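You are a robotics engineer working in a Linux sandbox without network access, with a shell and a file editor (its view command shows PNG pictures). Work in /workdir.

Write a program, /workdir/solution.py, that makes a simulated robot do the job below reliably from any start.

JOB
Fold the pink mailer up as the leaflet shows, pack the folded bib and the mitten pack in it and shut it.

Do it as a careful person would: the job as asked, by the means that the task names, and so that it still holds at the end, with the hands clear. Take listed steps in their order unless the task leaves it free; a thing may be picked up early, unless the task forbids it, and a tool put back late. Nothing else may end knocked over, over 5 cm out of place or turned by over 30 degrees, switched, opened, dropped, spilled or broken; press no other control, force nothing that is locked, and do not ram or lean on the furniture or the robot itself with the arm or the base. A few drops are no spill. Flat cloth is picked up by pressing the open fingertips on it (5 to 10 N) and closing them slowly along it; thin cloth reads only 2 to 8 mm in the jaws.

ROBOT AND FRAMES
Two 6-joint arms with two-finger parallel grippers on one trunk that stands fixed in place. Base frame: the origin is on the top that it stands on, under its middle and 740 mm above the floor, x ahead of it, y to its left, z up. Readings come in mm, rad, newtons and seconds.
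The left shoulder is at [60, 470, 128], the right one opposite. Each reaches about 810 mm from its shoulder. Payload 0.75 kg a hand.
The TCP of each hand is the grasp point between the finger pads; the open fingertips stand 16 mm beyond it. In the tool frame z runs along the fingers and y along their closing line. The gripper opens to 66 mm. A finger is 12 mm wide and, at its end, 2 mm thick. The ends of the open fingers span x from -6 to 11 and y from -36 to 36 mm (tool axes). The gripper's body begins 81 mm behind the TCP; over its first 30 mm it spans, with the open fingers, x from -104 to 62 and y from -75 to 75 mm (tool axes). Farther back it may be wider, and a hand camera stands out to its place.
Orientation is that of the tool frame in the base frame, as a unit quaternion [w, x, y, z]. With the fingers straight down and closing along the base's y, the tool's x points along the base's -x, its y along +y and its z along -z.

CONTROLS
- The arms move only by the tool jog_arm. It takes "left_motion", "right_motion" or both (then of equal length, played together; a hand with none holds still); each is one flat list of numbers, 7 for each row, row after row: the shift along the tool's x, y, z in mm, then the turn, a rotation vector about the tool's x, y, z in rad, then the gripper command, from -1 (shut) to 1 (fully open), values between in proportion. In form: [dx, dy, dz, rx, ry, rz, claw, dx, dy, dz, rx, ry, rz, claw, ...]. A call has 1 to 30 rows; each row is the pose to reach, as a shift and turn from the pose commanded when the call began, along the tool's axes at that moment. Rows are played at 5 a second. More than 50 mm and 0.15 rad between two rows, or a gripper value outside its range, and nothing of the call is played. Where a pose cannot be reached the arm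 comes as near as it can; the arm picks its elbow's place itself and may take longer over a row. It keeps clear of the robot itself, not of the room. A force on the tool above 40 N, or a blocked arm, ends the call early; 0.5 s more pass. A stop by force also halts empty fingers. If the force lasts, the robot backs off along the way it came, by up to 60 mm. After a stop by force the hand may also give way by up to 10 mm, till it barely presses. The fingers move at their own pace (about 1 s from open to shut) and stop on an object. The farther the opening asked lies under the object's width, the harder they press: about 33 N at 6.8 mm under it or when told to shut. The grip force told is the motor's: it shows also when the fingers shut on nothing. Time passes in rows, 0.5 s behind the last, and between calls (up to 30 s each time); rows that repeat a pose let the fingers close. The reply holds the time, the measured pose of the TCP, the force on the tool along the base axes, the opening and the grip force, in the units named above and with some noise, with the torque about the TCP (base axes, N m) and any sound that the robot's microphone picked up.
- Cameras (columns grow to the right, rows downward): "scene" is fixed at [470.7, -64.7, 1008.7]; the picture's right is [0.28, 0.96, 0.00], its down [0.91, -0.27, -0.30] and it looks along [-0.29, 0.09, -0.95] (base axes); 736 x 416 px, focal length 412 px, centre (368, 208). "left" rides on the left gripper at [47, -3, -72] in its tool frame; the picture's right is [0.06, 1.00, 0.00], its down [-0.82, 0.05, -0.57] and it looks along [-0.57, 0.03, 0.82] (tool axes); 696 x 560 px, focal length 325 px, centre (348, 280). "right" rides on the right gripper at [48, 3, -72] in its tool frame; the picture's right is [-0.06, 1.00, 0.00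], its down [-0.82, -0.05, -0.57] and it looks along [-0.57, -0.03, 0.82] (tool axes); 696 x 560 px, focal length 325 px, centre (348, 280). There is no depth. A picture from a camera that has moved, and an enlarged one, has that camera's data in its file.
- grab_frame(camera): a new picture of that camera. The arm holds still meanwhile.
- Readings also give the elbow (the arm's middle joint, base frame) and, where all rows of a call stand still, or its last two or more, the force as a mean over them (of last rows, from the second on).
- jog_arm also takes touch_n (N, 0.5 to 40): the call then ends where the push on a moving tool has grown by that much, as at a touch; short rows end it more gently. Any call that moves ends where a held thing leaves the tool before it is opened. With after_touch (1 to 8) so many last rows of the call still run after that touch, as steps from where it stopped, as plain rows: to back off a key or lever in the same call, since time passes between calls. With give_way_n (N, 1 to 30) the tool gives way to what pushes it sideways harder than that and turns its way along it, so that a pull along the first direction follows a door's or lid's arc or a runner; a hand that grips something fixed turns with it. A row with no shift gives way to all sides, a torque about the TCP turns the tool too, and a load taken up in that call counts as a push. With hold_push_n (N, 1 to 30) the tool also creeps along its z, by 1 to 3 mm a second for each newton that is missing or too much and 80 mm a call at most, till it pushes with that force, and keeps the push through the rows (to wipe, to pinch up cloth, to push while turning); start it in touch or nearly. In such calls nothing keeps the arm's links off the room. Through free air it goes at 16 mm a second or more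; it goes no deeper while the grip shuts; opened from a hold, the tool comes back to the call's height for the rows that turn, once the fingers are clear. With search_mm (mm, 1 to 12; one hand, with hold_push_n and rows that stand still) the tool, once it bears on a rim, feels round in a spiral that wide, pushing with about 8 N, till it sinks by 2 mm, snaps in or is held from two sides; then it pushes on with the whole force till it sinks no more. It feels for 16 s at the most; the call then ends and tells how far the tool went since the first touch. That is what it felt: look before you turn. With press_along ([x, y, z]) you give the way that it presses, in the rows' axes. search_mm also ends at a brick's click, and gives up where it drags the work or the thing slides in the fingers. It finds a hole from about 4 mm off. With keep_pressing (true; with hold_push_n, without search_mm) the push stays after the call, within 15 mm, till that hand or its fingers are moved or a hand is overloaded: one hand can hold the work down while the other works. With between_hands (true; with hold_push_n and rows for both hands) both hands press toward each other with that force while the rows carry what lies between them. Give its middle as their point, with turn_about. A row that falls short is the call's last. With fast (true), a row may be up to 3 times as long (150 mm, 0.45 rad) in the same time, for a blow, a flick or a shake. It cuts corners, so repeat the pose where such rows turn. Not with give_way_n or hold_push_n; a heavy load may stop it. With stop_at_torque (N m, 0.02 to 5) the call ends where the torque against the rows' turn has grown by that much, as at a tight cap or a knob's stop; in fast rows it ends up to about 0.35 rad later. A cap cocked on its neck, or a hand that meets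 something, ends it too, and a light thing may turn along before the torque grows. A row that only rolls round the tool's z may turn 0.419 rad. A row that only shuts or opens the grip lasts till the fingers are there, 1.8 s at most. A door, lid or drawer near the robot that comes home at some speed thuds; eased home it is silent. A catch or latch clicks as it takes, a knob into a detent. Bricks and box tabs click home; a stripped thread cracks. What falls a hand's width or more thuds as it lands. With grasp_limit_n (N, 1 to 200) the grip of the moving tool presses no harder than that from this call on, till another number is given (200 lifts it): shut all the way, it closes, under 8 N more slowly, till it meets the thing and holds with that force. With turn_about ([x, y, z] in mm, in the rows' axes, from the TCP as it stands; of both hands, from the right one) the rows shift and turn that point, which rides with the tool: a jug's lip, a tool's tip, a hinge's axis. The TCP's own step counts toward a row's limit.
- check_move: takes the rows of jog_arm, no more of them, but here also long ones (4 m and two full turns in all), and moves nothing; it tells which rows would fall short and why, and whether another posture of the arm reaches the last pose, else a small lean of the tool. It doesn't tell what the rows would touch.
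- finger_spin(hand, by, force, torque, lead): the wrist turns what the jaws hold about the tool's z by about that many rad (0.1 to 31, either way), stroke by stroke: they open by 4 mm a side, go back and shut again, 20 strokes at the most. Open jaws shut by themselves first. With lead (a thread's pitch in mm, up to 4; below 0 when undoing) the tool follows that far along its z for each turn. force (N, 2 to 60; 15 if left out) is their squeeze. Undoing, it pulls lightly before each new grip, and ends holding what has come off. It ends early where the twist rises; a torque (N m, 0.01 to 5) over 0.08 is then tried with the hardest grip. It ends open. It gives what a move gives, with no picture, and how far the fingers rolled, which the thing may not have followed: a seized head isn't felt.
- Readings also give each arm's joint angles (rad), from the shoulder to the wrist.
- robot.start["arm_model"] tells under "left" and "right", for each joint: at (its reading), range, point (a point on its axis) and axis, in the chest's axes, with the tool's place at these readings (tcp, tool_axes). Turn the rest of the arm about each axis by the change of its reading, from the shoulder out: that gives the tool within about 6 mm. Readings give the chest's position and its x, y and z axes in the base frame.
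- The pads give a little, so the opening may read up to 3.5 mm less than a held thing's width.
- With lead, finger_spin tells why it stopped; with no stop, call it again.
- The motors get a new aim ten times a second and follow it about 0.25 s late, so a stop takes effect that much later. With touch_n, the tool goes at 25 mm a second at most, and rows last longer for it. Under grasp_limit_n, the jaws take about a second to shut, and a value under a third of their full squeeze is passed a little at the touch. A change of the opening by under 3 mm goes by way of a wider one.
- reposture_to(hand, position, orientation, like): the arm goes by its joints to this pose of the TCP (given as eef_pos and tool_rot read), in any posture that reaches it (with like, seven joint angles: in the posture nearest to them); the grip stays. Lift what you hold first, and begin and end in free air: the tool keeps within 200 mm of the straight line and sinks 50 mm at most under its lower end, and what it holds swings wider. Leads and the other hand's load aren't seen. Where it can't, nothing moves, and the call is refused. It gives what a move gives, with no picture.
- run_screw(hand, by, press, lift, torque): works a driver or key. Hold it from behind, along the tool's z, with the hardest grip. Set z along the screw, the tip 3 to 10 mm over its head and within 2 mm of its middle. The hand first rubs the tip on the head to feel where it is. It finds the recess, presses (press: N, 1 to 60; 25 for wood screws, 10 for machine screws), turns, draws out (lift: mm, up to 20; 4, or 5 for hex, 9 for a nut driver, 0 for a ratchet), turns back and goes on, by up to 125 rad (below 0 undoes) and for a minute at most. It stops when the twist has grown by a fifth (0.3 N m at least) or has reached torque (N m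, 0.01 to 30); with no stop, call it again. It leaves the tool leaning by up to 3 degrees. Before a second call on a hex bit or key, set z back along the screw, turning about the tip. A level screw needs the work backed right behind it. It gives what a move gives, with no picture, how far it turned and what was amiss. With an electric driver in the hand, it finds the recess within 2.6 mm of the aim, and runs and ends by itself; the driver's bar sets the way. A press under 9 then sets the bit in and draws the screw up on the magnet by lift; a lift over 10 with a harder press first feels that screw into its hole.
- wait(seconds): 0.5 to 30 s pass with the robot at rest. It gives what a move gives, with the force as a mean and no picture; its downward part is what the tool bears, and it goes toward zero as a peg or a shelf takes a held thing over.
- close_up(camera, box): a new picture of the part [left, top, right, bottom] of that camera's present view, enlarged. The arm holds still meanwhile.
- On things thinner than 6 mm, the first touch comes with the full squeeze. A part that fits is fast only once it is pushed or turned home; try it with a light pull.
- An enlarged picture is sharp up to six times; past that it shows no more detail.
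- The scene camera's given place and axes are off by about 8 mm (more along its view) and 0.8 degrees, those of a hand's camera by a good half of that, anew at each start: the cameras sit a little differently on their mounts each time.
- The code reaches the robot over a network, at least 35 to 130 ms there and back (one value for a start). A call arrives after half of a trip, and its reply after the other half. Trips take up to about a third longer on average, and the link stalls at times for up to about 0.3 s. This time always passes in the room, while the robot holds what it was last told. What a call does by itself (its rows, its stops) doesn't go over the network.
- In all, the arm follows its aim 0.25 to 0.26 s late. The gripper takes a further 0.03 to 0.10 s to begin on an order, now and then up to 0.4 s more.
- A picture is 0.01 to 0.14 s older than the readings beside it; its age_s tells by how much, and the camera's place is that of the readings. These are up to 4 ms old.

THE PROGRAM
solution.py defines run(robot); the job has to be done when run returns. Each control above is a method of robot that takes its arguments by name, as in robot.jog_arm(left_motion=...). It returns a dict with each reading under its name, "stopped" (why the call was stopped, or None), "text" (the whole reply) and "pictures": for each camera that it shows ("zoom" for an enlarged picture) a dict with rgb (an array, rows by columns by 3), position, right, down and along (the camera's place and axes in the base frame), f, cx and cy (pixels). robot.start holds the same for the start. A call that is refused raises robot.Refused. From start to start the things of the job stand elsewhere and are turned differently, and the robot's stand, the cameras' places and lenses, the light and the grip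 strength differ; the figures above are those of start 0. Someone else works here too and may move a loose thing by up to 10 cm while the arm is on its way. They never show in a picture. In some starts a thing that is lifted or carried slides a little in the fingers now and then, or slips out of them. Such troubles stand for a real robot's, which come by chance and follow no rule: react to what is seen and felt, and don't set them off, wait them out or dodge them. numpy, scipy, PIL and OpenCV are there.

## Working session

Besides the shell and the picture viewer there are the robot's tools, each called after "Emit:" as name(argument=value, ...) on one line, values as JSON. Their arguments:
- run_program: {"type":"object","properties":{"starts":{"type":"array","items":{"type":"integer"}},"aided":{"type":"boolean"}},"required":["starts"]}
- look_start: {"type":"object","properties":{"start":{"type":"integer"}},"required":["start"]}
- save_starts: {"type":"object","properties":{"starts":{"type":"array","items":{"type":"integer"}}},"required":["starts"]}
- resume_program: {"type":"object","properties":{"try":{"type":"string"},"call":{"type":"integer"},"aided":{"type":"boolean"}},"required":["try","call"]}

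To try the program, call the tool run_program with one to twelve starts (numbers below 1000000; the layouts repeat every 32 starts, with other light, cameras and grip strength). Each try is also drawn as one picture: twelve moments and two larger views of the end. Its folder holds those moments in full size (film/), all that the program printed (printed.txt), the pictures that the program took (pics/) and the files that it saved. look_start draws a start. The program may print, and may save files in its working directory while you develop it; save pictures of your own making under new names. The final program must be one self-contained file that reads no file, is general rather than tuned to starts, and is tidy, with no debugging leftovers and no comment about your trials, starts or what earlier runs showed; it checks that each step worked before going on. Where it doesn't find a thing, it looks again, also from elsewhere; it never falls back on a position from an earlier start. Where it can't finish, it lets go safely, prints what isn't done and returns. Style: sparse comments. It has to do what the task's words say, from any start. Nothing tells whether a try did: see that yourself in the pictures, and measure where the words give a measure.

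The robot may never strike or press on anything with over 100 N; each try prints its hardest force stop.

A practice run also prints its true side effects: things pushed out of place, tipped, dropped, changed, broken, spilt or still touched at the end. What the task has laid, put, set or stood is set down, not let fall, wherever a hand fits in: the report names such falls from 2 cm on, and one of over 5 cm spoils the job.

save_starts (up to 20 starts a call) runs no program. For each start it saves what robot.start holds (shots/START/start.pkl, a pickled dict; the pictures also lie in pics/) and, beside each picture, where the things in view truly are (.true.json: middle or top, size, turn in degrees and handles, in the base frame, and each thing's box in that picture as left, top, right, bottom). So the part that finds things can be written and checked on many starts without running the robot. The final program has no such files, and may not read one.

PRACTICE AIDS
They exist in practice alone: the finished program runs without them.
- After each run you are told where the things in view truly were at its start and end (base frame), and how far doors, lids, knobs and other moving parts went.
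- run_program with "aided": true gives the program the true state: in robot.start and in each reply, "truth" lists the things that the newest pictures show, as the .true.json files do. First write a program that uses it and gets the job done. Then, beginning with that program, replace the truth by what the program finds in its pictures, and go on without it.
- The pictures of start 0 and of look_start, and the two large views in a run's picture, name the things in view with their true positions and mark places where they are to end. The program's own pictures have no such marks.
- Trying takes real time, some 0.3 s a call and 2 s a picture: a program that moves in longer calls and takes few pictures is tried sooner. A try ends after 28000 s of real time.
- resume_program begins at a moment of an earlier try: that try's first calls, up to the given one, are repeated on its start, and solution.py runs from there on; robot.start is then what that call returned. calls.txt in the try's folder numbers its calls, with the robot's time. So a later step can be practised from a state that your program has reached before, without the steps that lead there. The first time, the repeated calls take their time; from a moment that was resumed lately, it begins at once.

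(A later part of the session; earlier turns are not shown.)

```bash
cd /workdir; wc -l src/*.py dev/*.py; ls runs | tail -20
```

```text
    97 src/a_geom.py
   271 src/b_arm.py
   159 src/c_vision.py
    86 src/d_calib.py
   224 src/e_card.py
   247 src/f_fold.py
   189 src/g_pack.py
   158 src/h_job.py
   210 dev/b_arm_old.py
    18 dev/c1.py
    34 dev/c2.py
    28 dev/c3.py
    12 dev/c4.py
   113 dev/dbg.py
    63 dev/dry.py
    26 dev/dry2.py
    15 dev/e1.py
    33 dev/e10.py
    29 dev/e11.py
    35 dev/e12.py
    53 dev/e13.py
    46 dev/e14.py
    23 dev/e15.py
    19 dev/e16.py
    19 dev/e17.py
    15 dev/e18.py
    17 dev/e19.py
    22 dev/e2.py
     9 dev/e20.py
     9 dev/e21.py
     9 dev/e22.py
    11 dev/e23.py
    11 dev/e24.py
    18 dev/e25.py
    21 dev/e26.py
    22 dev/e27.py
    12 dev/e28.py
    11 dev/e29.py
    30 dev/e3.py
    10 dev/e30.py
     5 dev/e31.py
    17 dev/e4.py
    20 dev/e5.py
    26 dev/e6.py
    24 dev/e7.py
    27 dev/e8.py
    24 dev/e9.py
   108 dev/f_fold_old.py
   265 dev/f_fold_v2.py
     3 dev/full.py
    11 dev/g1.py
    18 dev/g2.py
    16 dev/g3.py
    24 dev/g4.py
    29 dev/g5.py
    75 dev/geo.py
    16 dev/items1.py
    15 dev/items2.py
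    15 dev/k1.py
    14 dev/k2.py
    23 dev/k3.py
    20 dev/k4.py
    11 dev/k5.py
    13 dev/k6.py
   104 dev/lib.py
     9 dev/lib2.py
     7 dev/lib3.py
    13 dev/mont.py
    17 dev/o2.py
    25 dev/o3.py
    13 dev/o4.py
    18 dev/o5.py
    26 dev/ortho.py
    66 dev/vis.py
  3551 total
035_start4
036_start4
037_start4
038_start4
039_start4
040_start4
041_start4
042_start4
043_start4
044_start4
045_start4
046_start4
047_start4
048_start4
049_start0
049_start10
049_start17
049_start21
049_start31
049_start8
```

```bash
cd /workdir; cat src/a_geom.py src/b_arm.py
```

```text
import re
from collections import defaultdict
from contextlib import suppress

import cv2
import numpy as np
from scipy.optimize import least_squares
from scipy.spatial import cKDTree
from scipy.spatial.transform import Rotation

X, Y, Z = np.eye(3)
HANDS = ("left", "right")
SIDE = {"left": 1, "right": -1}


class Failed(Exception):
    pass


def vec(*v):
    return np.array(v, float)


def unit(v):
    v = np.asarray(v, float)
    return v / np.linalg.norm(v)


def expm(w):
    return cv2.Rodrigues(np.asarray(w, float).reshape(3, 1))[0]


def logm(R):
    w = 0.5 * vec(R[2, 1] - R[1, 2], R[0, 2] - R[2, 0], R[1, 0] - R[0, 1])
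    s, c = np.linalg.norm(w), (np.trace(R) - 1) / 2
    if c < -0.9:
        return Rotation.from_matrix(R).as_rotvec()
    return w * (np.arctan2(s, c) / s) if s > 1e-9 else w


def rot(axis, degrees):
    return expm(unit(axis) * np.radians(degrees))


def sind(a):
    return np.sin(np.radians(a))


def cosd(a):
    return np.cos(np.radians(a))


def pose(R=np.eye(3), p=(0, 0, 0)):
    T = np.eye(4)
    T[:3, :3], T[:3, 3] = R, p
    return T


def inv(T):
    return pose(T[:3, :3].T, -T[:3, :3].T @ T[:3, 3])


def apply(T, P):
    return np.asarray(P, float) @ T[:3, :3].T + T[:3, 3]


def twist(x):
    """Pose from a shift (mm) and a turn (degrees)."""
    return pose(expm(np.radians(x[3:6])), x[:3])


def flat(x, y, yaw):
    return pose(rot(Z, yaw), (x, y, 0))


def yaw_of(T):
    return np.degrees(np.arctan2(T[1, 0], T[0, 0]))


def frame(z, x):
    z, x = unit(z), np.asarray(x, float)
    x = unit(x - z * (x @ z))
    return np.c_[x, np.cross(z, x), z]


def orthonormal(M):
    u, _, v = np.linalg.svd(M)
    return u @ v


def blend(A, B, t):
    R = A[:3, :3] @ expm(t * logm(A[:3, :3].T @ B[:3, :3]))
    return pose(R, A[:3, 3] + t * (B[:3, 3] - A[:3, 3]))


def apart(A, B):
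    return np.linalg.norm(A[:3, 3] - B[:3, 3]), np.linalg.norm(logm(A[:3, :3].T @ B[:3, :3]))


# ---------------------------------------------------------------- arms

TIP = vec(2.5, 0, 17.0)  # middle of the fingertips in the tool frame
TURNING = [0, 1, 3, 4, 5, 6]
STIFFNESS = vec(80, 265, 227, 25, 40, 10.4) * 1000  # N mm / rad
LAG = np.radians([(0, 0.34), (0.1, 0.058), (0.105, 0.064), (0.55, 0.09), (0.5, 0.09), (0, 0.28)])
NO_PUSH = np.zeros(3)


class Arm:
    """Kinematics of one arm, with its calibration and its lag behind the command."""

    def __init__(self, hand, start):
        model, chest = start["arm_model"][hand], np.array(start["chest position"])
        self.hand, self.side = hand, SIDE[hand]
        self.zero = np.array(model["at"])[TURNING]
        self.limits = np.array(model["range"])[TURNING]
        self.points = np.array(model["point"])[TURNING] + chest
        self.axes = np.array([unit(model["axis"][i]) for i in TURNING])
        self.home = pose(orthonormal(np.array(model["tool_axes"]).T), model["tcp"] + chest)
        self.set_errors(np.zeros(17))
        self.lag = LAG.copy()
        self.lags, self.grip = [], 1.0
        self.read(start)
        self.rebase()

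    def rebase(self):
        """Estimate the command that holds the arm where it has stopped."""
        self.aim, self.heading, self.anchored = self.q, np.zeros(6), False
        self.command = self.row(self.q, NO_PUSH, self.grip)

    def set_errors(self, x):
        """Foot pose (6), joint offsets (5) and camera mount (6)."""
        foot = pose(p=self.points[0])
        self.errors = x
        self.foot = foot @ twist(x[:6]) @ inv(foot)
        self.offsets = np.radians(np.r_[0, x[6:11]])
        self.mount = twist(x[11:17])

    def chain(self, q):
        R, t, points, axes = np.eye(3), np.zeros(3), [], []
        for point, axis, angle in zip(self.points, self.axes, q - self.zero):
            points.append(R @ point + t)
            axes.append(R @ axis)
            R = R @ expm(axis * angle)
            t = points[-1] - R @ point
        return pose(R, t) @ self.home, np.array(points), np.array(axes)

    def nominal(self, q):
        return self.chain(q)[0]

    def inverse(self, T, q):
        weight = vec(1, 1, 1, 200, 200, 200)
        for _ in range(50):
            now, points, axes = self.chain(q)
            e = np.r_[T[:3, 3] - now[:3, 3], logm(T[:3, :3] @ now[:3, :3].T)] * weight
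            if np.linalg.norm(e) < 0.03:
                break
            J = np.c_[np.cross(axes, now[:3, 3] - points), axes].T * weight[:, None]
            d = np.linalg.solve(J.T @ J + 30 * np.eye(6), J.T @ e)
            q = np.clip(q + d * min(1, 0.3 / abs(d).max()), *self.limits.T)
        return q, np.linalg.norm(e)

    def tip_at(self, q):
        return self.foot @ self.nominal(q + self.offsets) @ pose(p=TIP)

    def solve(self, T, q=None):
        """Joint readings that put the fingertips truly at T, and the miss."""
        seed = (self.aim if q is None else q) + self.offsets
        q, miss = self.inverse(inv(self.foot) @ T @ pose(p=-TIP), seed)
        return q - self.offsets, miss

    def posture(self, T, then=()):
        """Joint readings for T from which the further poses can be followed, with the forearm rolled least."""
        def roomy(q, miss):
            return miss < 1 and np.minimum(q - self.limits[:, 0], self.limits[:, 1] - q).min() > 0.08

        def leads_on(q):
            for A, B in zip((T, *then), then):
                for t in (0.25, 0.5, 0.75, 1):
                    q, miss = self.solve(blend(A, B, t), q)
                    if not roomy(q, miss):
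                        return False
            return True

        found = [self.solve(T, np.r_[self.zero[:3], turn, bend, roll])
                 for turn in (0, 2, -2) for bend in (1.2, -0.9) for roll in (0, 2, -2)]
        for q in sorted((q for q, miss in found if roomy(q, miss)), key=lambda q: abs(q[3]) + (q[4] * self.aim[4] < 0) / 2):
            if leads_on(q):
                return q
        raise Failed(f"the {self.hand} hand cannot reach {np.round(T[:3, 3])}")

    def correction(self, q):
        return self.foot @ self.nominal(q + self.offsets) @ inv(self.nominal(q))

    @property
    def tip(self):
        return self.tip_at(self.q)

    @property
    def target(self):
        return self.tip_at(self.aim)

    def read(self, reply):
        w, x, y, z = reply[self.hand + "_tool_rot"]
        self.reading = pose(Rotation.from_quat([x, y, z, w]).as_matrix(), reply[self.hand + "_eef_pos"])
        self.q = self.inverse(self.reading, np.array(reply[self.hand + "_joint angles"])[TURNING])[0]
        self.opening = reply[self.hand + "_grip_width"]
        self.force = np.array(reply[self.hand + "_wrist_force"])

    def gravity(self, q):
        T, points, axes = self.chain(q)
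        masses = [(1, (points[1] + points[2]) / 2, 1.4), (2, (points[2] + points[4]) / 2, 1.0),
                  (3, points[4], 0.45), (5, T[:3, 3] - 115 * T[:3, 2], 1.0)]
        torque = np.zeros(6)
        for last, centre, mass in masses:
            lever = (centre - points[:last + 1]) * mass * 9.81e-3
            torque[:last + 1] += axes[:last + 1, 1] * lever[:, 0] - axes[:last + 1, 0] * lever[:, 1]
        return torque

    def drag(self, q):
        """What each joint's lag is made of: the weight on it, and friction that grows with that weight."""
        torque = self.gravity(q)
        return np.c_[torque, -self.heading * (1 + abs(torque) * (0, 1, 1, 0, 0, 0))]

    def learn_lag(self):
        """Fit sag and friction to the lags seen after moves through free air."""
        self.lags.append((self.drag(self.q), abs(self.heading) > 0.99, self.q - self.inverse(self.command, self.q)[0]))
        drag, moved, lag = map(np.array, zip(*self.lags[-40:]))
        for j, trust in enumerate((1.5, 6, 6, 3, 2, 2)):
            A, b = np.r_[drag[moved[:, j], j], np.eye(2) * trust], np.r_[lag[moved[:, j], j], LAG[j] * trust]
            self.lag[j] = np.linalg.lstsq(A, b, rcond=None)[0]

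    def jacobian(self, q):
        T, points, axes = self.chain(q)
        return self.foot[:3, :3] @ np.cross(axes, apply(T, TIP) - points).T

    def row(self, q, push, grip):
        """Take q as the next aim and give the commanded pose that leads there and pushes so."""
        self.heading = np.clip(self.heading + (q - self.aim) / np.radians(0.05), -1, 1)
        self.aim, self.push, self.grip = q, push, grip
        lead = push @ self.jacobian(q) / STIFFNESS - (self.drag(q) * self.lag).sum(1)
        return self.nominal(np.clip(q + lead, *self.limits.T))


def grip_for(opening):
    return min(1.0, opening / 33 - 1)


class Step:
    """A fingertip pose to reach, the push to give there and the grip command."""

    def __init__(self, T, push=NO_PUSH, grip=None):
        self.T, self.push, self.grip = T, np.asarray(push, float), grip


class Rig:
    """Moves both hands along true fingertip poses."""

    def __init__(self, robot):
        self.robot = robot
        self.arms = {hand: Arm(hand, robot.start) for hand in HANDS}
        self.reply, self.clicks = robot.start, 0

    def __getitem__(self, hand):
        return self.arms[hand]

    def take(self, reply):
        self.reply = reply
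        self.clicks += reply["text"].count("click")
        for arm in self.arms.values():
            arm.read(reply)

    def picture(self, camera, box=None):
        if box is None:
            return self.robot.grab_frame(camera=camera)["pictures"][camera]
        return self.robot.close_up(camera=camera, box=[int(v) for v in box])["pictures"]["zoom"]

    def anchor(self, hand, q=None):
        """Go by the joints to a posture; this also makes the command known, from which rows count."""
        arm = self[hand]
        q = arm.aim if q is None else q
        before, T = (arm.aim, arm.heading), arm.row(q, NO_PUSH, arm.grip)
        x, y, z, w = Rotation.from_matrix(T[:3, :3]).as_quat().tolist()
        try:
            self.take(self.robot.reposture_to(hand=hand, position=T[:3, 3].tolist(), orientation=[w, x, y, z],
                                              like=np.insert(q, 2, 0).tolist()))
        except self.robot.Refused:
            arm.aim, arm.heading = before
            raise
        arm.command, arm.anchored = T, True

    def play(self, tracks, hold=1, **options):
        """Run lists of (joints, push, grip); tells whether they ran to their end."""
        count = max(map(len, tracks.values())) + hold
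        for first in range(0, count, 30):
            motions, last = {}, {}
            for hand, track in tracks.items():
                arm, rows = self[hand], []
                for i in range(first, min(count, first + 30)):
                    last[hand] = arm.row(*track[min(i, len(track) - 1)])
                    step = inv(arm.command) @ last[hand]
                    rows += [*step[:3, 3], *logm(step[:3, :3]), arm.grip]
                motions[hand + "_motion"] = [float(v) for v in rows]
            self.take(self.robot.jog_arm(**motions, **options))
            for hand in tracks:
                self[hand].command = last[hand]
            if self.reply["stopped"] or "out of reach" in self.reply["text"]:
                rest = {hand: [(arm.aim, arm.push, arm.grip)] for hand, arm in self.arms.items()}
                for arm in self.arms.values():
                    arm.rebase()
                slip = re.search(r"row (\d+).*left the tool", self.reply["stopped"] or "")
                if slip:
                    row = max(first + int(slip[1]) - 2, 0)
                    rest.update({hand: track[min(row, len(track) - 1):] for hand, track in tracks.items()})
                    return self.play(rest, hold, **options)
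                return False
        return True

    def move(self, speed=100, hold=1, options={}, **paths):
        """Straight lines through the given steps or poses, at speed mm/s."""
        tracks = {hand: [] for hand in paths}
        now = {hand: (self[hand].target, self[hand].aim, self[hand].push, self[hand].grip) for hand in paths}
        turn = min(0.1, 0.03 + speed / 1000)
        for i in range(max(map(len, paths.values()))):
            goals = {hand: path[min(i, len(path) - 1)] for hand, path in paths.items()}
            goals = {hand: goal if isinstance(goal, Step) else Step(goal) for hand, goal in goals.items()}
            count = 1
            for hand, goal in goals.items():
                shift, angle = apart(now[hand][0], goal.T)
                rise = np.linalg.norm(goal.push - now[hand][2])
                count = max(count, int(max(shift / (speed / 5), angle / turn, rise / 1.5) + 0.99))
            for hand, goal in goals.items():
                T, q, push, grip = now[hand]
                grip = grip if goal.grip is None else goal.grip
                for t in np.arange(1, count + 1) / count:
                    q, miss = self[hand].solve(blend(T, goal.T, t), q)
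                    if miss > 3:
                        raise Failed(f"the {hand} hand cannot reach {np.round(goal.T[:3, 3])}")
                    tracks[hand].append((q, push + (goal.push - push) * t, grip))
                now[hand] = goal.T, q, goal.push, grip
        return self.play(tracks, hold, **options)

    def grip(self, hand, opening, **options):
        arm = self[hand]
        self.play({hand: [(arm.aim, arm.push, grip_for(opening))]}, hold=2 + int(abs(arm.opening - opening) / 14), **options)
        return arm.opening

    def swing(self, goals, grips={}):
        """Through free air, by the joints."""
        count = 1
        for hand, q in goals.items():
            arm = self[hand]
            if q[4] * arm.aim[4] < 0.05:
                self.anchor(hand, q + (arm.aim - q) * min(1, 0.02 / (abs(arm.aim - q).max() + 1e-6)))
            way = [arm.nominal(arm.aim + (q - arm.aim) * t) for t in np.linspace(0, 1, 9)]
            for A, B in zip(way, way[1:]):
                d, a = apart(A, B)
                count = max(count, int(8 * max(d / 36, a / 0.115)) + 1)
        shares = np.r_[np.arange(1, count) / count, 1 - 0.3 / count, 1]
        if not self.play({hand: [(self[hand].aim + (q - self[hand].aim) * t, NO_PUSH, grips.get(hand, self[hand].grip))
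                                 for t in shares] for hand, q in goals.items()}, hold=2):
            raise Failed("an arm was stopped on its way")
        for hand in goals:
            if self[hand].anchored:
                self[hand].learn_lag()
            else:
                with suppress(self.robot.Refused):
                    self.anchor(hand)
```

```bash
cd /workdir; cat src/c_vision.py src/d_calib.py src/e_card.py
```

```text
# ---------------------------------------------------------------- pictures

CARD = 3.0
# Half of the blank's outline; x runs from the lid to the front wall, y across.
OUTLINE = [
    [(106.3, 0), (107.5, 5.4), (112, 9.4), (117.2, 11), (117.2, 85), (115, 86.5), (113.5, 110), (99.2, 135),
     (61.6, 135), (57.7, 131)],
    [(55.5, 138), (55.5, 152)], [(51.2, 153), (48.3, 219.7), (39.2, 219.7)], [(17.4, 219.7), (0, 219.7)],
    [(0, 219.7), (-17.4, 219.7)], [(-39.2, 219.7), (-48.3, 219.7), (-51.2, 153)], [(-55.5, 152), (-55.5, 138)],
    [(-57.7, 131), (-61.6, 135), (-99.3, 135), (-113.6, 110.5), (-115.2, 86.5)],
    [(-121.6, 86), (-125, 95), (-131, 104), (-140.4, 113.8), (-151, 122.6), (-164.8, 131.5), (-197, 131.7),
     (-216.3, 78.5)],
    [(-223.3, 73), (-257, 72.8), (-266, 71), (-274, 66), (-278, 59.5), (-279.7, 52), (-279.7, 0)]]
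SLOTS = [[(x + 11.3 * s, 82.2 - 2.3 * s), (x - 11.3 * s, 82.2 - 2.3 * s)] for x in (-28.4, 28.4) for s in (1, -1)]
FINGER_CORNERS = vec((7.7, -33.6, 17.5), (-2.6, -33.6, 17.3), (7.7, 33.6, 17.5), (-2.6, 33.6, 17.3))


def edge_samples(lines, step=4.0):
    """Points along both halves of the given lines, with their outward normals."""
    points, normals = [], []
    for line in lines:
        for a, b in zip(vec(*line), vec(*line[1:])):
            length = np.linalg.norm(b - a)
            count = int(length / step) if length > 5 else 0
            for side in (1, -1):
                for k in range(count):
                    x, y = a + (b - a) * (k + 0.5) / count
                    points.append((x, y * side, CARD))
                    normals.append(((b - a)[1] / length, -(b - a)[0] / length * side, 0))
    return vec(*points), vec(*normals)


BLANK_EDGES = edge_samples(OUTLINE + SLOTS)


def camera_pose(picture):
    return pose(orthonormal(np.c_[picture["right"], picture["down"], picture["along"]]), picture["position"])


def pixels(picture, P):
    """Pixels of points given in the camera's axes."""
    return P[..., :2] / np.maximum(P[..., 2:], 1) * picture["f"] + (picture["cx"], picture["cy"])


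def on_plane(picture, camera, uv, height):
    uv = np.asarray(uv, float)
    rays = np.c_[(uv - (picture["cx"], picture["cy"])) / picture["f"], np.ones(len(uv))] @ camera[:3, :3].T
    return camera[:3, 3] + rays * ((height - camera[2, 3]) / np.minimum(rays[:, 2], -0.05))[:, None]


def sample(image, uv):
    return cv2.remap(image, (uv[..., 0] - 0.5).astype("f4"), (uv[..., 1] - 0.5).astype("f4"), cv2.INTER_LINEAR,
                     borderMode=cv2.BORDER_REPLICATE)


def magenta(rgb):
    r, g, b = np.moveaxis(rgb.astype("f4"), 2, 0)
    return r + b - 2 * g


def pink_mask(rgb):
    smooth = cv2.GaussianBlur(rgb, (0, 0), 1.0)
    share = magenta(smooth) / (smooth.sum(2) + 40.0)
    return share > max(0.06, 0.5 * np.percentile(share, 99.5))


def find_blank(picture, camera):
    """Rough pose of the flat blank, by trying all turns of its shape on the pink area."""
    scale, half = 4.0, 200
    grid = (np.dstack(np.meshgrid(*[np.arange(-half, half)] * 2, indexing="ij")) * scale)
    ground = np.dstack([grid, np.full(grid.shape[:2], CARD)])
    uv = pixels(picture, apply(inv(camera), ground))
    pink = sample(pink_mask(picture["rgb"]).astype("f4"), uv)
    bright = sample(picture["rgb"].max(2).astype("f4"), uv)
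    seen = (uv > 0).all(2) & (uv < picture["rgb"].shape[1::-1]).all(2) & (bright > 0.4 * np.median(bright[pink > 0.5]))
    score = ((2 * pink - 1) * seen).astype("f4")
    half_outline = vec(*[p for line in OUTLINE for p in line])
    shape = np.r_[half_outline, half_outline[::-1] * (1, -1)]
    best = (-np.inf,)
    for yaw in range(-180, 180, 3):
        template = np.zeros((151, 151), "f4")
        corners = shape @ rot(Z, yaw)[:2, :2].T / scale + 75
        cv2.fillPoly(template, [np.round(corners[:, ::-1]).astype("i4")], 1.0)
        _, value, _, (j, i) = cv2.minMaxLoc(cv2.matchTemplate(score, template, cv2.TM_CCORR))
        best = max(best, (value / template.sum(), (i + 75 - half) * scale, (j + 75 - half) * scale, yaw))
    return flat(*best[1:]), best[0]


def fit_blank(picture, guess, reaches=(40, 30, 22, 15, 10, 7, 5, 4, 3, 3), edges=BLANK_EDGES):
    """Pose of the flat blank in the camera's axes, the middle of what was seen, and the share of edges found."""
    colour, bright = magenta(picture["rgb"]), picture["rgb"].max(2).astype("f4")
    level, dark, T = np.percentile(colour, 97), 0.33 * np.percentile(bright, 90), guess
    for reach in reaches:
        P, N = apply(T, edges[0]), edges[1] @ T[:3, :3].T
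        uv = pixels(picture, P)
        inside = (P[:, 2] > 30) & (uv > 4).all(1) & (uv < vec(*colour.shape[::-1]) - 4).all(1)
        if inside.sum() < 30:
            return guess, guess[:3, 3], 0.0
        P, N, uv = P[inside], N[inside], uv[inside]
        n = (pixels(picture, P + 0.1 * np.cross(T[:3, 2], N)) - uv)[:, ::-1] * (1, -1)
        n *= (np.sign(((pixels(picture, P + 0.1 * N) - uv) * n).sum(1)) / np.linalg.norm(n, axis=1))[:, None]
        steps = np.arange(-reach - 1, reach + 1.01, 0.5)
        profile = sample(cv2.GaussianBlur(colour, (0, 0), max(0.8, reach / 12)), uv[:, None] + steps[:, None] * n[:, None])
        fall, steps = profile[:, :-2] - profile[:, 2:], steps[1:-1]
        k = np.clip((fall * np.exp(-0.5 * (steps / reach) ** 2)).argmax(1), 1, len(steps) - 2)
        a, b, c = (fall[np.arange(len(k)), k + d] for d in (-1, 0, 1))
        shift = steps[k] + 0.25 * np.clip((a - c) / np.minimum(a - 2 * b + c, -1e-6), -2, 2)
        beyond = sample(bright, (uv + (shift + 9)[:, None] * n)[:, None])[:, 0]
        good = (b > 0.1 * level / max(1, reach / 10)) & (beyond > dark)
        if good.sum() < 30:
            return guess, guess[:3, 3], 0.0
        P, n, shift = P[good], n[good], shift[good]
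        pull = np.c_[n, -(n * P[:, :2]).sum(1) / P[:, 2]] * picture["f"] / P[:, 2:]
        middle, x = P.mean(0), np.zeros(6)
        J = np.c_[pull, np.cross(P - middle, pull)]
        for _ in range(6):
            rest = shift - J @ x
            spread = max(0.35, 1.5 * np.median(abs(rest)))
            w = 1 / (1 + (rest / spread / 1.5) ** 2) ** 2 / spread ** 2
            x = np.linalg.solve(J.T @ (J * w[:, None]) + np.diag([0.01] * 3 + [300] * 3), J.T @ (w * shift))
        T = pose(expm(x[3:]), middle + x[:3]) @ pose(p=-middle) @ T
    return T, middle, (abs(shift - J @ x) < 1).sum() / inside.sum()


def find_finger_corners(pictures):
    """The two inner corners of each open fingertip, in pixels."""
    stack = np.sort([cv2.GaussianBlur(p["rgb"][..., 0].astype("f4"), (0, 0), 0.7) for p in pictures], axis=0)
    light = stack[-max(1, len(pictures) // 3):].mean(0)
    width = light.shape[1]
    dark = light < 0.5 * (np.median(light[150:280, 300:400]) + np.percentile(light[280:420], 10))
    labels = cv2.connectedComponents(cv2.morphologyEx(dark.astype("u1"), cv2.MORPH_OPEN, np.ones((3, 3))))[1]

    def edge(a, b, outward):
        shares, steps = np.linspace(0, 1, 14), np.arange(-7, 7.01, 0.25)
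        for _ in range(2):
            n = unit(b - a)[::-1] * (1, -1)
            n *= np.sign(n @ outward)
            rise = np.diff(sample(light, (a + shares[:, None] * (b - a))[:, None] + steps[:, None] * n), axis=1)
            rise = np.maximum(rise - 0.5 * rise.max(1, keepdims=True), 1e-9)
            slope, level = np.polyfit(shares, rise @ (steps[1:] - 0.125) / rise.sum(1), 1)
            a, b = a + level * n, b + (level + slope) * n
        return np.cross([*a, 1], [*b, 1])

    corners = []
    for side, columns in ((-1, slice(120, width // 2)), (1, slice(width // 2, width - 120))):
        part = np.zeros_like(labels)
        part[130:340, columns] = labels[130:340, columns]
        points = np.argwhere(part == np.bincount(part[part > 0]).argmax())[:, ::-1] + 0.5
        a = points[(points @ (0.6 * side, 0.8)).argmin()]
        near = points[np.linalg.norm(points - a, axis=1) < 60]
        b = near[(near @ (0.99 * side, 0.13)).argmin()]
        end = edge(a + 0.2 * (b - a), a + 0.8 * (b - a), (-side, 0))
        for flank in (edge(a + (12 * side, 2), a + (45 * side, 11), (0, -1)),
                      edge(b + (3 * side, 7), b + (18 * side, 42), (-side, 0))):
            crossing = np.cross(end, flank)
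            corners.append(crossing[:2] / crossing[2])
    return vec(*corners)


# ---------------------------------------------------------------- calibration

DOWN = frame(-Z, -X)
CAMERA = vec(47, 0, -72) - TIP
ERROR_SPREAD = vec(4, 4, 5, 0.8, 0.8, 2, 1.5, 1.5, 4, 2, 3, 6, 6, 6, 0.5, 0.5, 0.5)


def leaning(azimuth, lean, roll=0):
    """Fingers leaning from the vertical toward an azimuth; at roll 0 the camera rides on the upper side."""
    return rot(Z, azimuth) @ rot(Y, -lean) @ frame(-Z, X) @ rot(Z, roll)


def parked(arm):
    return arm.solve(pose(DOWN, (290, 400 * arm.side, 230)), arm.zero)[0]


def viewpoints(arm, blank, count):
    """Reachable views of the blank whose joint angles differ as much as they can."""
    rng, found = np.random.default_rng(0), []
    for _ in range(600):
        R = leaning(arm.side * rng.uniform(-165, -15), rng.uniform(0, 55), rng.uniform(-180, 180))
        sight = R @ unit((-0.45, 0, 0.9))
        spot = apply(blank, (rng.uniform(-20, 30), arm.side * rng.uniform(-10, 70), 0))
        tip = spot - sight * rng.uniform(190, 290) - R @ CAMERA
        if sight[2] > -0.65 or tip[2] < 70 or min(np.hypot(*(tip - k * R[:, 2])[:2]) for k in (0, 110, 220)) < 170:
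            continue
        q, miss = arm.solve(pose(R, tip), parked(arm))
        if miss < 1 and abs(q[3]) < 1.2 and 0.45 < q[2] and 0.45 < q[4] < 2.1 and abs(q[5]) < 2.8:
            found.append(q)
        if len(found) == 50:
            break
    if len(found) < count:
        raise Failed("the mailer lies out of the hands' sight")
    found, weight = vec(*found), vec(3, 2, 1.5, 2, 2, 0.6)
    chosen = [found[np.linalg.norm((found - found.mean(0)) * weight, axis=1).argmin()]]
    while len(chosen) < count:
        gaps = np.linalg.norm((found[:, None] - chosen) * weight, axis=2).min(1)
        chosen.append(found[gaps.argmax()])
    return sorted(chosen, key=lambda q: q[5])


def solve_errors(rig, views, corners, blank):
    """Errors of both arms and the blank's pose, from views of the blank and of the fingertips."""
    def residuals(x):
        out = [x[:34] / np.tile(ERROR_SPREAD, 2) * 0.35]
        sheet = blank @ flat(*x[34:])
        for i, hand in enumerate(HANDS):
            arm = rig[hand]
            arm.set_errors(x[17 * i:17 * i + 17])
            for view in views[hand]:
                camera = arm.correction(view["q"]) @ camera_pose(view["picture"]) @ arm.mount
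                error = inv(view["blank"] @ inv(sheet) @ camera)
                out += [apply(error, view["middle"]) - view["middle"], np.degrees(logm(error[:3, :3])) * 4]
            if hand in corners:
                seat, picture, seen = corners[hand]
                out.append(1.5 * (pixels(picture, apply(inv(seat @ arm.mount), FINGER_CORNERS)) - seen).ravel())
        return np.concatenate(out)

    fit = least_squares(residuals, np.r_[rig["left"].errors, rig["right"].errors, 0, 0, 0], max_nfev=8)
    return blank @ flat(*fit.x[34:]), np.sqrt(np.mean(residuals(fit.x)[34:] ** 2))


def calibrate(rig, blank, count=8):
    views, corners = {hand: [] for hand in HANDS}, {}
    for hand in HANDS:
        arm, offset = rig[hand], np.eye(4)
        for q in viewpoints(arm, blank, count):
            rig.swing({hand: q})
            picture = rig.picture(hand)
            camera = arm.correction(arm.q) @ camera_pose(picture) @ arm.mount
            rough, _ = find_blank(picture, camera)
            fits = [fit_blank(picture, inv(camera) @ guess) for guess in (offset @ blank, rough)]
            seen, middle, share = max(fits, key=lambda fit: fit[2])
            if share > 0.5:
                views[hand].append(dict(q=arm.q, picture=picture, blank=seen, middle=middle,
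                                        seat=inv(arm.reading) @ camera_pose(picture)))
                offset = camera @ seen @ inv(blank)
        rig.swing({hand: parked(arm)})
        seats = np.mean([view["seat"] for view in views[hand]], axis=0)
        corners[hand] = (pose(orthonormal(seats[:3, :3]), seats[:3, 3]), picture,
                         find_finger_corners([view["picture"] for view in views[hand]]))
    blank, rest = solve_errors(rig, views, corners, blank)
    note(rig, "calibrated", None, [len(v) for v in views.values()] + [rest * 10])
    return blank


# ---------------------------------------------------------------- the mailer

HINGE, SKIN = 1.3, 1.2  # height of the creases' axes and half the card's thickness


def both_sides(half):
    return half + [(x, -y) for x, y in half[::-1]]


PACKS = {"bib": vec(100, 52, 18), "mitten pack": vec(85, 50, 18)}
ENDS = {1: "front", -1: "back"}
BASE = both_sides([(-54, 88.3), (54, 88.3)])
WALL = both_sides([(54, 85), (117, 85)])
EAR = [(57.7, 85), (57.7, 131), (61.6, 135), (99.2, 135), (113.5, 110), (115, 85)]
OUTER = [(-55.5, 88.3), (-55.5, 151.2), (55.5, 151.2), (55.5, 88.3)]
TOP = [(-51, 151.2), (-51, 158.1), (51, 158.1), (51, 151.2)]
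INNER = [(-51, 158.1), (-48.3, 219.7), (48.3, 219.7), (51, 158.1)]
LID = both_sides([(116.7, 77), (222.5, 77)])
WING = [(120, 77.2), (125, 95), (140.4, 113.8), (164.8, 131.5), (197, 131.7), (216.5, 77.2)]
FLAP = both_sides([(222.5, 73), (262, 72), (276, 63), (279.7, 52)])


def crease_x(x, angle):
    return pose(p=(x, 0, HINGE)) @ pose(rot(-Y, angle)) @ pose(p=(-x, 0, -HINGE))


def crease_y(y, angle):
    return pose(p=(0, y, HINGE)) @ pose(rot(X, angle)) @ pose(p=(0, -y, -HINGE))


def wall(angle):
    return crease_x(54, angle)


def ear(wall_angle, angle):
    return wall(wall_angle) @ crease_y(84.9, angle)


def mirror(end, side):
    return np.diag([end, side, 1, 1.0])


def panels(angles):
    """Pose and outline of every panel in the mailer's axes, each named as its crease is."""
    lid = mirror(-1, 1) @ wall(angles["back"]) @ crease_x(116.7, angles["lid"])
    found = {"base": (np.eye(4), BASE), "lid": (lid, LID), "flap": (lid @ crease_x(222.5, angles["flap"]), FLAP)}
    for end, name in ENDS.items():
        found[name] = mirror(end, 1) @ wall(angles[name]), WALL
    for hand, side in SIDE.items():
        for end, name in ENDS.items():
            found[f"{hand} {name} ear"] = mirror(end, side) @ ear(angles[name], angles[f"{hand} {name} ear"]), EAR
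        found[f"{hand} wing"] = lid @ mirror(1, side) @ crease_y(77.2, angles[f"{hand} wing"]), WING
        T = mirror(1, side)
        for name, outline in (("outer", OUTER), ("top", TOP), ("inner", INNER)):
            T = T @ crease_y(outline[0][1], angles[f"{hand} {name}"])
            found[f"{hand} {name}"] = T, outline
    return found


def inside(outline, points):
    corners = np.array(outline, "f4")
    return np.array([cv2.pointPolygonTest(corners, (float(x), float(y)), False) >= 0 for x, y in points[:, :2]])


def fingertip(R, point, finger=NO_PUSH, opening=66):
    """Pose with the inner edge of one fingertip at a point: that of the finger lying toward a direction."""
    return pose(R, vec(*point) - R[:, 1] * np.sign(R[:, 1] @ finger) * (opening + 1.2) / 2)


def hull(near, far, step=12):
    """Points on a tapering block between two rectangles (x0, x1, y0, y1, z)."""
    sizes = np.maximum(abs(np.diff(near))[:3], abs(np.diff(far))[:3])[::2]
    u, v, w = np.meshgrid(*[np.linspace(0, 1, int(size / step) + 2) for size in (*sizes, near[4] - far[4])])
    u, v, w = (t[(u % 1 == 0) | (v % 1 == 0) | (w % 1 == 0)] for t in (u, v, w))
    x0, x1, y0, y1, z = np.outer(near, 1 - w) + np.outer(far, w)
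    return np.c_[x0 + u * (x1 - x0), y0 + v * (y1 - y0), z]


JAW = np.r_[hull((-5.5, 5.5, 0, 2, 0), (-34.5, 25.5, 5, 30, -70)), hull((-34, 26, 5, 30, -77), (-33, 28, 0, 36, -98))]
BODY = np.concatenate([hull((*box, front), (*box, back)) for *box, front, back in (
    (-31, 26, -75, 75, -98, -128), (27, 60, -22, 22, -82, -128), (-107, -30, -30, 30, -117, -159),
    (-41, 36, -38, 38, -128, -232))])


def hand_points(T, opening):
    jaw = JAW + (0, opening / 2, 0)
    return apply(T, np.r_[jaw, jaw * (1, -1, 1), BODY])


def park(job, *hands):
    for hand in sorted(hands, key=lambda hand: job.rig[hand].aim[4] < 0):
        arm = job.rig[hand]
        if abs(arm.aim - parked(arm)).max() > 0.02:
            travel(job, hand, arm.tip_at(parked(arm)), 66)


def card_points(job):
    clouds = []
    for T, outline in panels(job.angles).values():
        (x0, y0), (x1, y1) = np.min(outline, 0), np.max(outline, 0)
        points = hull((x0, x1, y0, y1, HINGE), (x0, x1, y0, y1, HINGE), 7)
        clouds.append(apply(job.base @ T, points[inside(outline, points)]))
    return np.concatenate(clouds)


def things_points(job):
    clouds = [card_points(job)]
    for name, T in job.packs.items():
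        x, y, z = PACKS[name] / 2
        clouds.append(apply(T, hull((-x, x, -y, y, 2 * z), (-x, x, -y, y, 2 * z))))
    return np.concatenate(clouds)


def fixture_gap(P):
    """Distance of points from the robot's post and the feet of its arms."""
    gaps = [np.maximum(np.hypot(P[:, 0] - x, abs(P[:, 1]) - y) - radius, P[:, 2] - top) for x, y, radius, top in (
        (0, 0, 22, 2000), (0, 0, 50, 105), (60, 470, 104, 18), (60, 470, 62, 190))]
    return np.min(gaps)


def travel(job, hand, T, opening, then=(), wide=False):
    """Take a hand to a pose through free air, round the things, the robot's post and the other hand."""
    arm, other = job.rig[hand], job.rig[HANDS[hand == "left"]]
    obstacles = cKDTree(np.r_[things_points(job), hand_points(other.tip, other.opening)])

    def clearance(q):
        P = np.concatenate([hand_points(arm.tip_at(q), w) for w in {round(arm.opening), opening}])
        return min(obstacles.query(P, distance_upper_bound=25)[0].min(), fixture_gap(P), P[:, 2].min() - 2, 22)

    def along(a, b):
        count = int(abs(b - a) @ (0.5, 0.5, 0.5, 0.2, 0.25, 0.1) * 60) + 2
        return min(clearance(a + (b - a) * t) for t in np.linspace(0, 1, count))

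    def aside(q, out, up):
        q, miss = arm.solve(pose(p=(0, out * arm.side, up)) @ arm.tip_at(q), q)
        return [q] if miss < 1 else []

    def detours():
        if not wide:
            yield []
        for shift in ((0, 50), (60, 50), (0, 120), (90, 110), (0, 220), (160, 170))[5 * wide:]:
            first, last = aside(start, *shift), aside(goal, *shift)
            yield from (first, last, first + last)[2 * wide:]

    start, goal = arm.aim, arm.posture(T, then)
    enough, best = min(clearance(start), clearance(goal), 16) - 2, (-np.inf, None)
    for detour in detours():
        way = [start, *detour, goal]
        best = max(best, (min(map(along, way, way[1:])), way), key=lambda option: option[0])
        if best[0] >= enough:
            break
    if best[0] < max(enough, 5): note(job.rig, "TIGHT", hand, np.r_[best[0], enough])
    try:
        for q in best[1][1:]:
            job.rig.swing({hand: q}, {hand: grip_for(opening)})
    except job.robot.Refused:
        if wide:
            raise Failed(f"the {hand} arm finds no way")
        travel(job, hand, T, opening, then, wide=True)


CLAMP, MID_CLAMP = pose(leaning(90, 25), (54, -30, 32)), pose(leaning(90, 20), (54, 12, 34))
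CLAMP_PUSH = -7 * Z


class Corner:
    """The mailer's axes mirrored so that the chosen end lies at +x and the chosen hand's side at +y."""

    def __init__(self, job, hand, end=1):
        self.job, self.rig, self.hand, self.end = job, job.rig, hand, end
        self.other = HANDS[hand == "left"]
        self.mirror, self.flip = mirror(end, SIDE[hand]), mirror(1, end * SIDE[hand])

    def world(self, T):
        return self.job.base @ self.mirror @ T @ self.flip

    def local(self, T):
        return self.mirror @ inv(self.job.base) @ T @ self.flip

    def step(self, T, push=NO_PUSH, opening=None, base=None):
        axes = (self.job.base if base is None else base) @ self.mirror
        return Step(axes @ T @ self.flip, axes[:3, :3] @ push, None if opening is None else grip_for(opening))

    def axis(self, direction):
        return (self.job.base @ self.mirror)[:3, :3] @ direction

    def both(self, speed, paths, hold=1):
        if not self.rig.move(speed, hold, **paths):
            raise Failed("a hand met something")

    def move(self, speed, *steps, hand=None, hold=1):
        self.both(speed, {hand or self.hand: [s if isinstance(s, Step) else self.step(s) for s in steps]}, hold)

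    def go(self, T, opening, then=(), hand=None):
        then = [step.T if isinstance(step, Step) else self.world(step) for step in then]
        travel(self.job, hand or self.hand, self.world(T), opening, then)

    def hold(self, R, x, y, force=16, height=25):
        """The other hand presses the card onto the table."""
        T = pose(R, (x, y, 3.5))
        self.go(T @ pose(p=(0, 0, -height)), 0, [T], hand=self.other)
        self.move(110, T @ pose(p=(0, 0, -14)), hand=self.other)
        self.move(40, T, self.step(T, -force * Z), hand=self.other)

    def let_go(self, height=25):
        T = self.local(self.rig[self.other].target)
        self.move(110, T, T @ pose(p=(0, 0, -height)), hand=self.other)

    def clamp(self, stand, seat=CLAMP):
        """The other hand grips the front wall, draws the mailer to a place and presses it onto the table."""
        self.seat = seat
        self.go(seat @ pose(p=(0, 0, -50)), 44, [seat], hand=self.other)
        self.move(80, seat, hand=self.other)
        self.rig.grip(self.other, 0)
        note(self.rig, "clamped", self.other)
        self.job.base, self.job.angles["front"] = stand, 90
        self.move(60, seat, self.step(seat, CLAMP_PUSH), hand=self.other)

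    def unclamp(self):
        self.move(60, self.seat, hand=self.other)
        self.rig.grip(self.other, 40)
        self.move(110, self.seat @ pose(p=(0, 0, -50)), hand=self.other)
```

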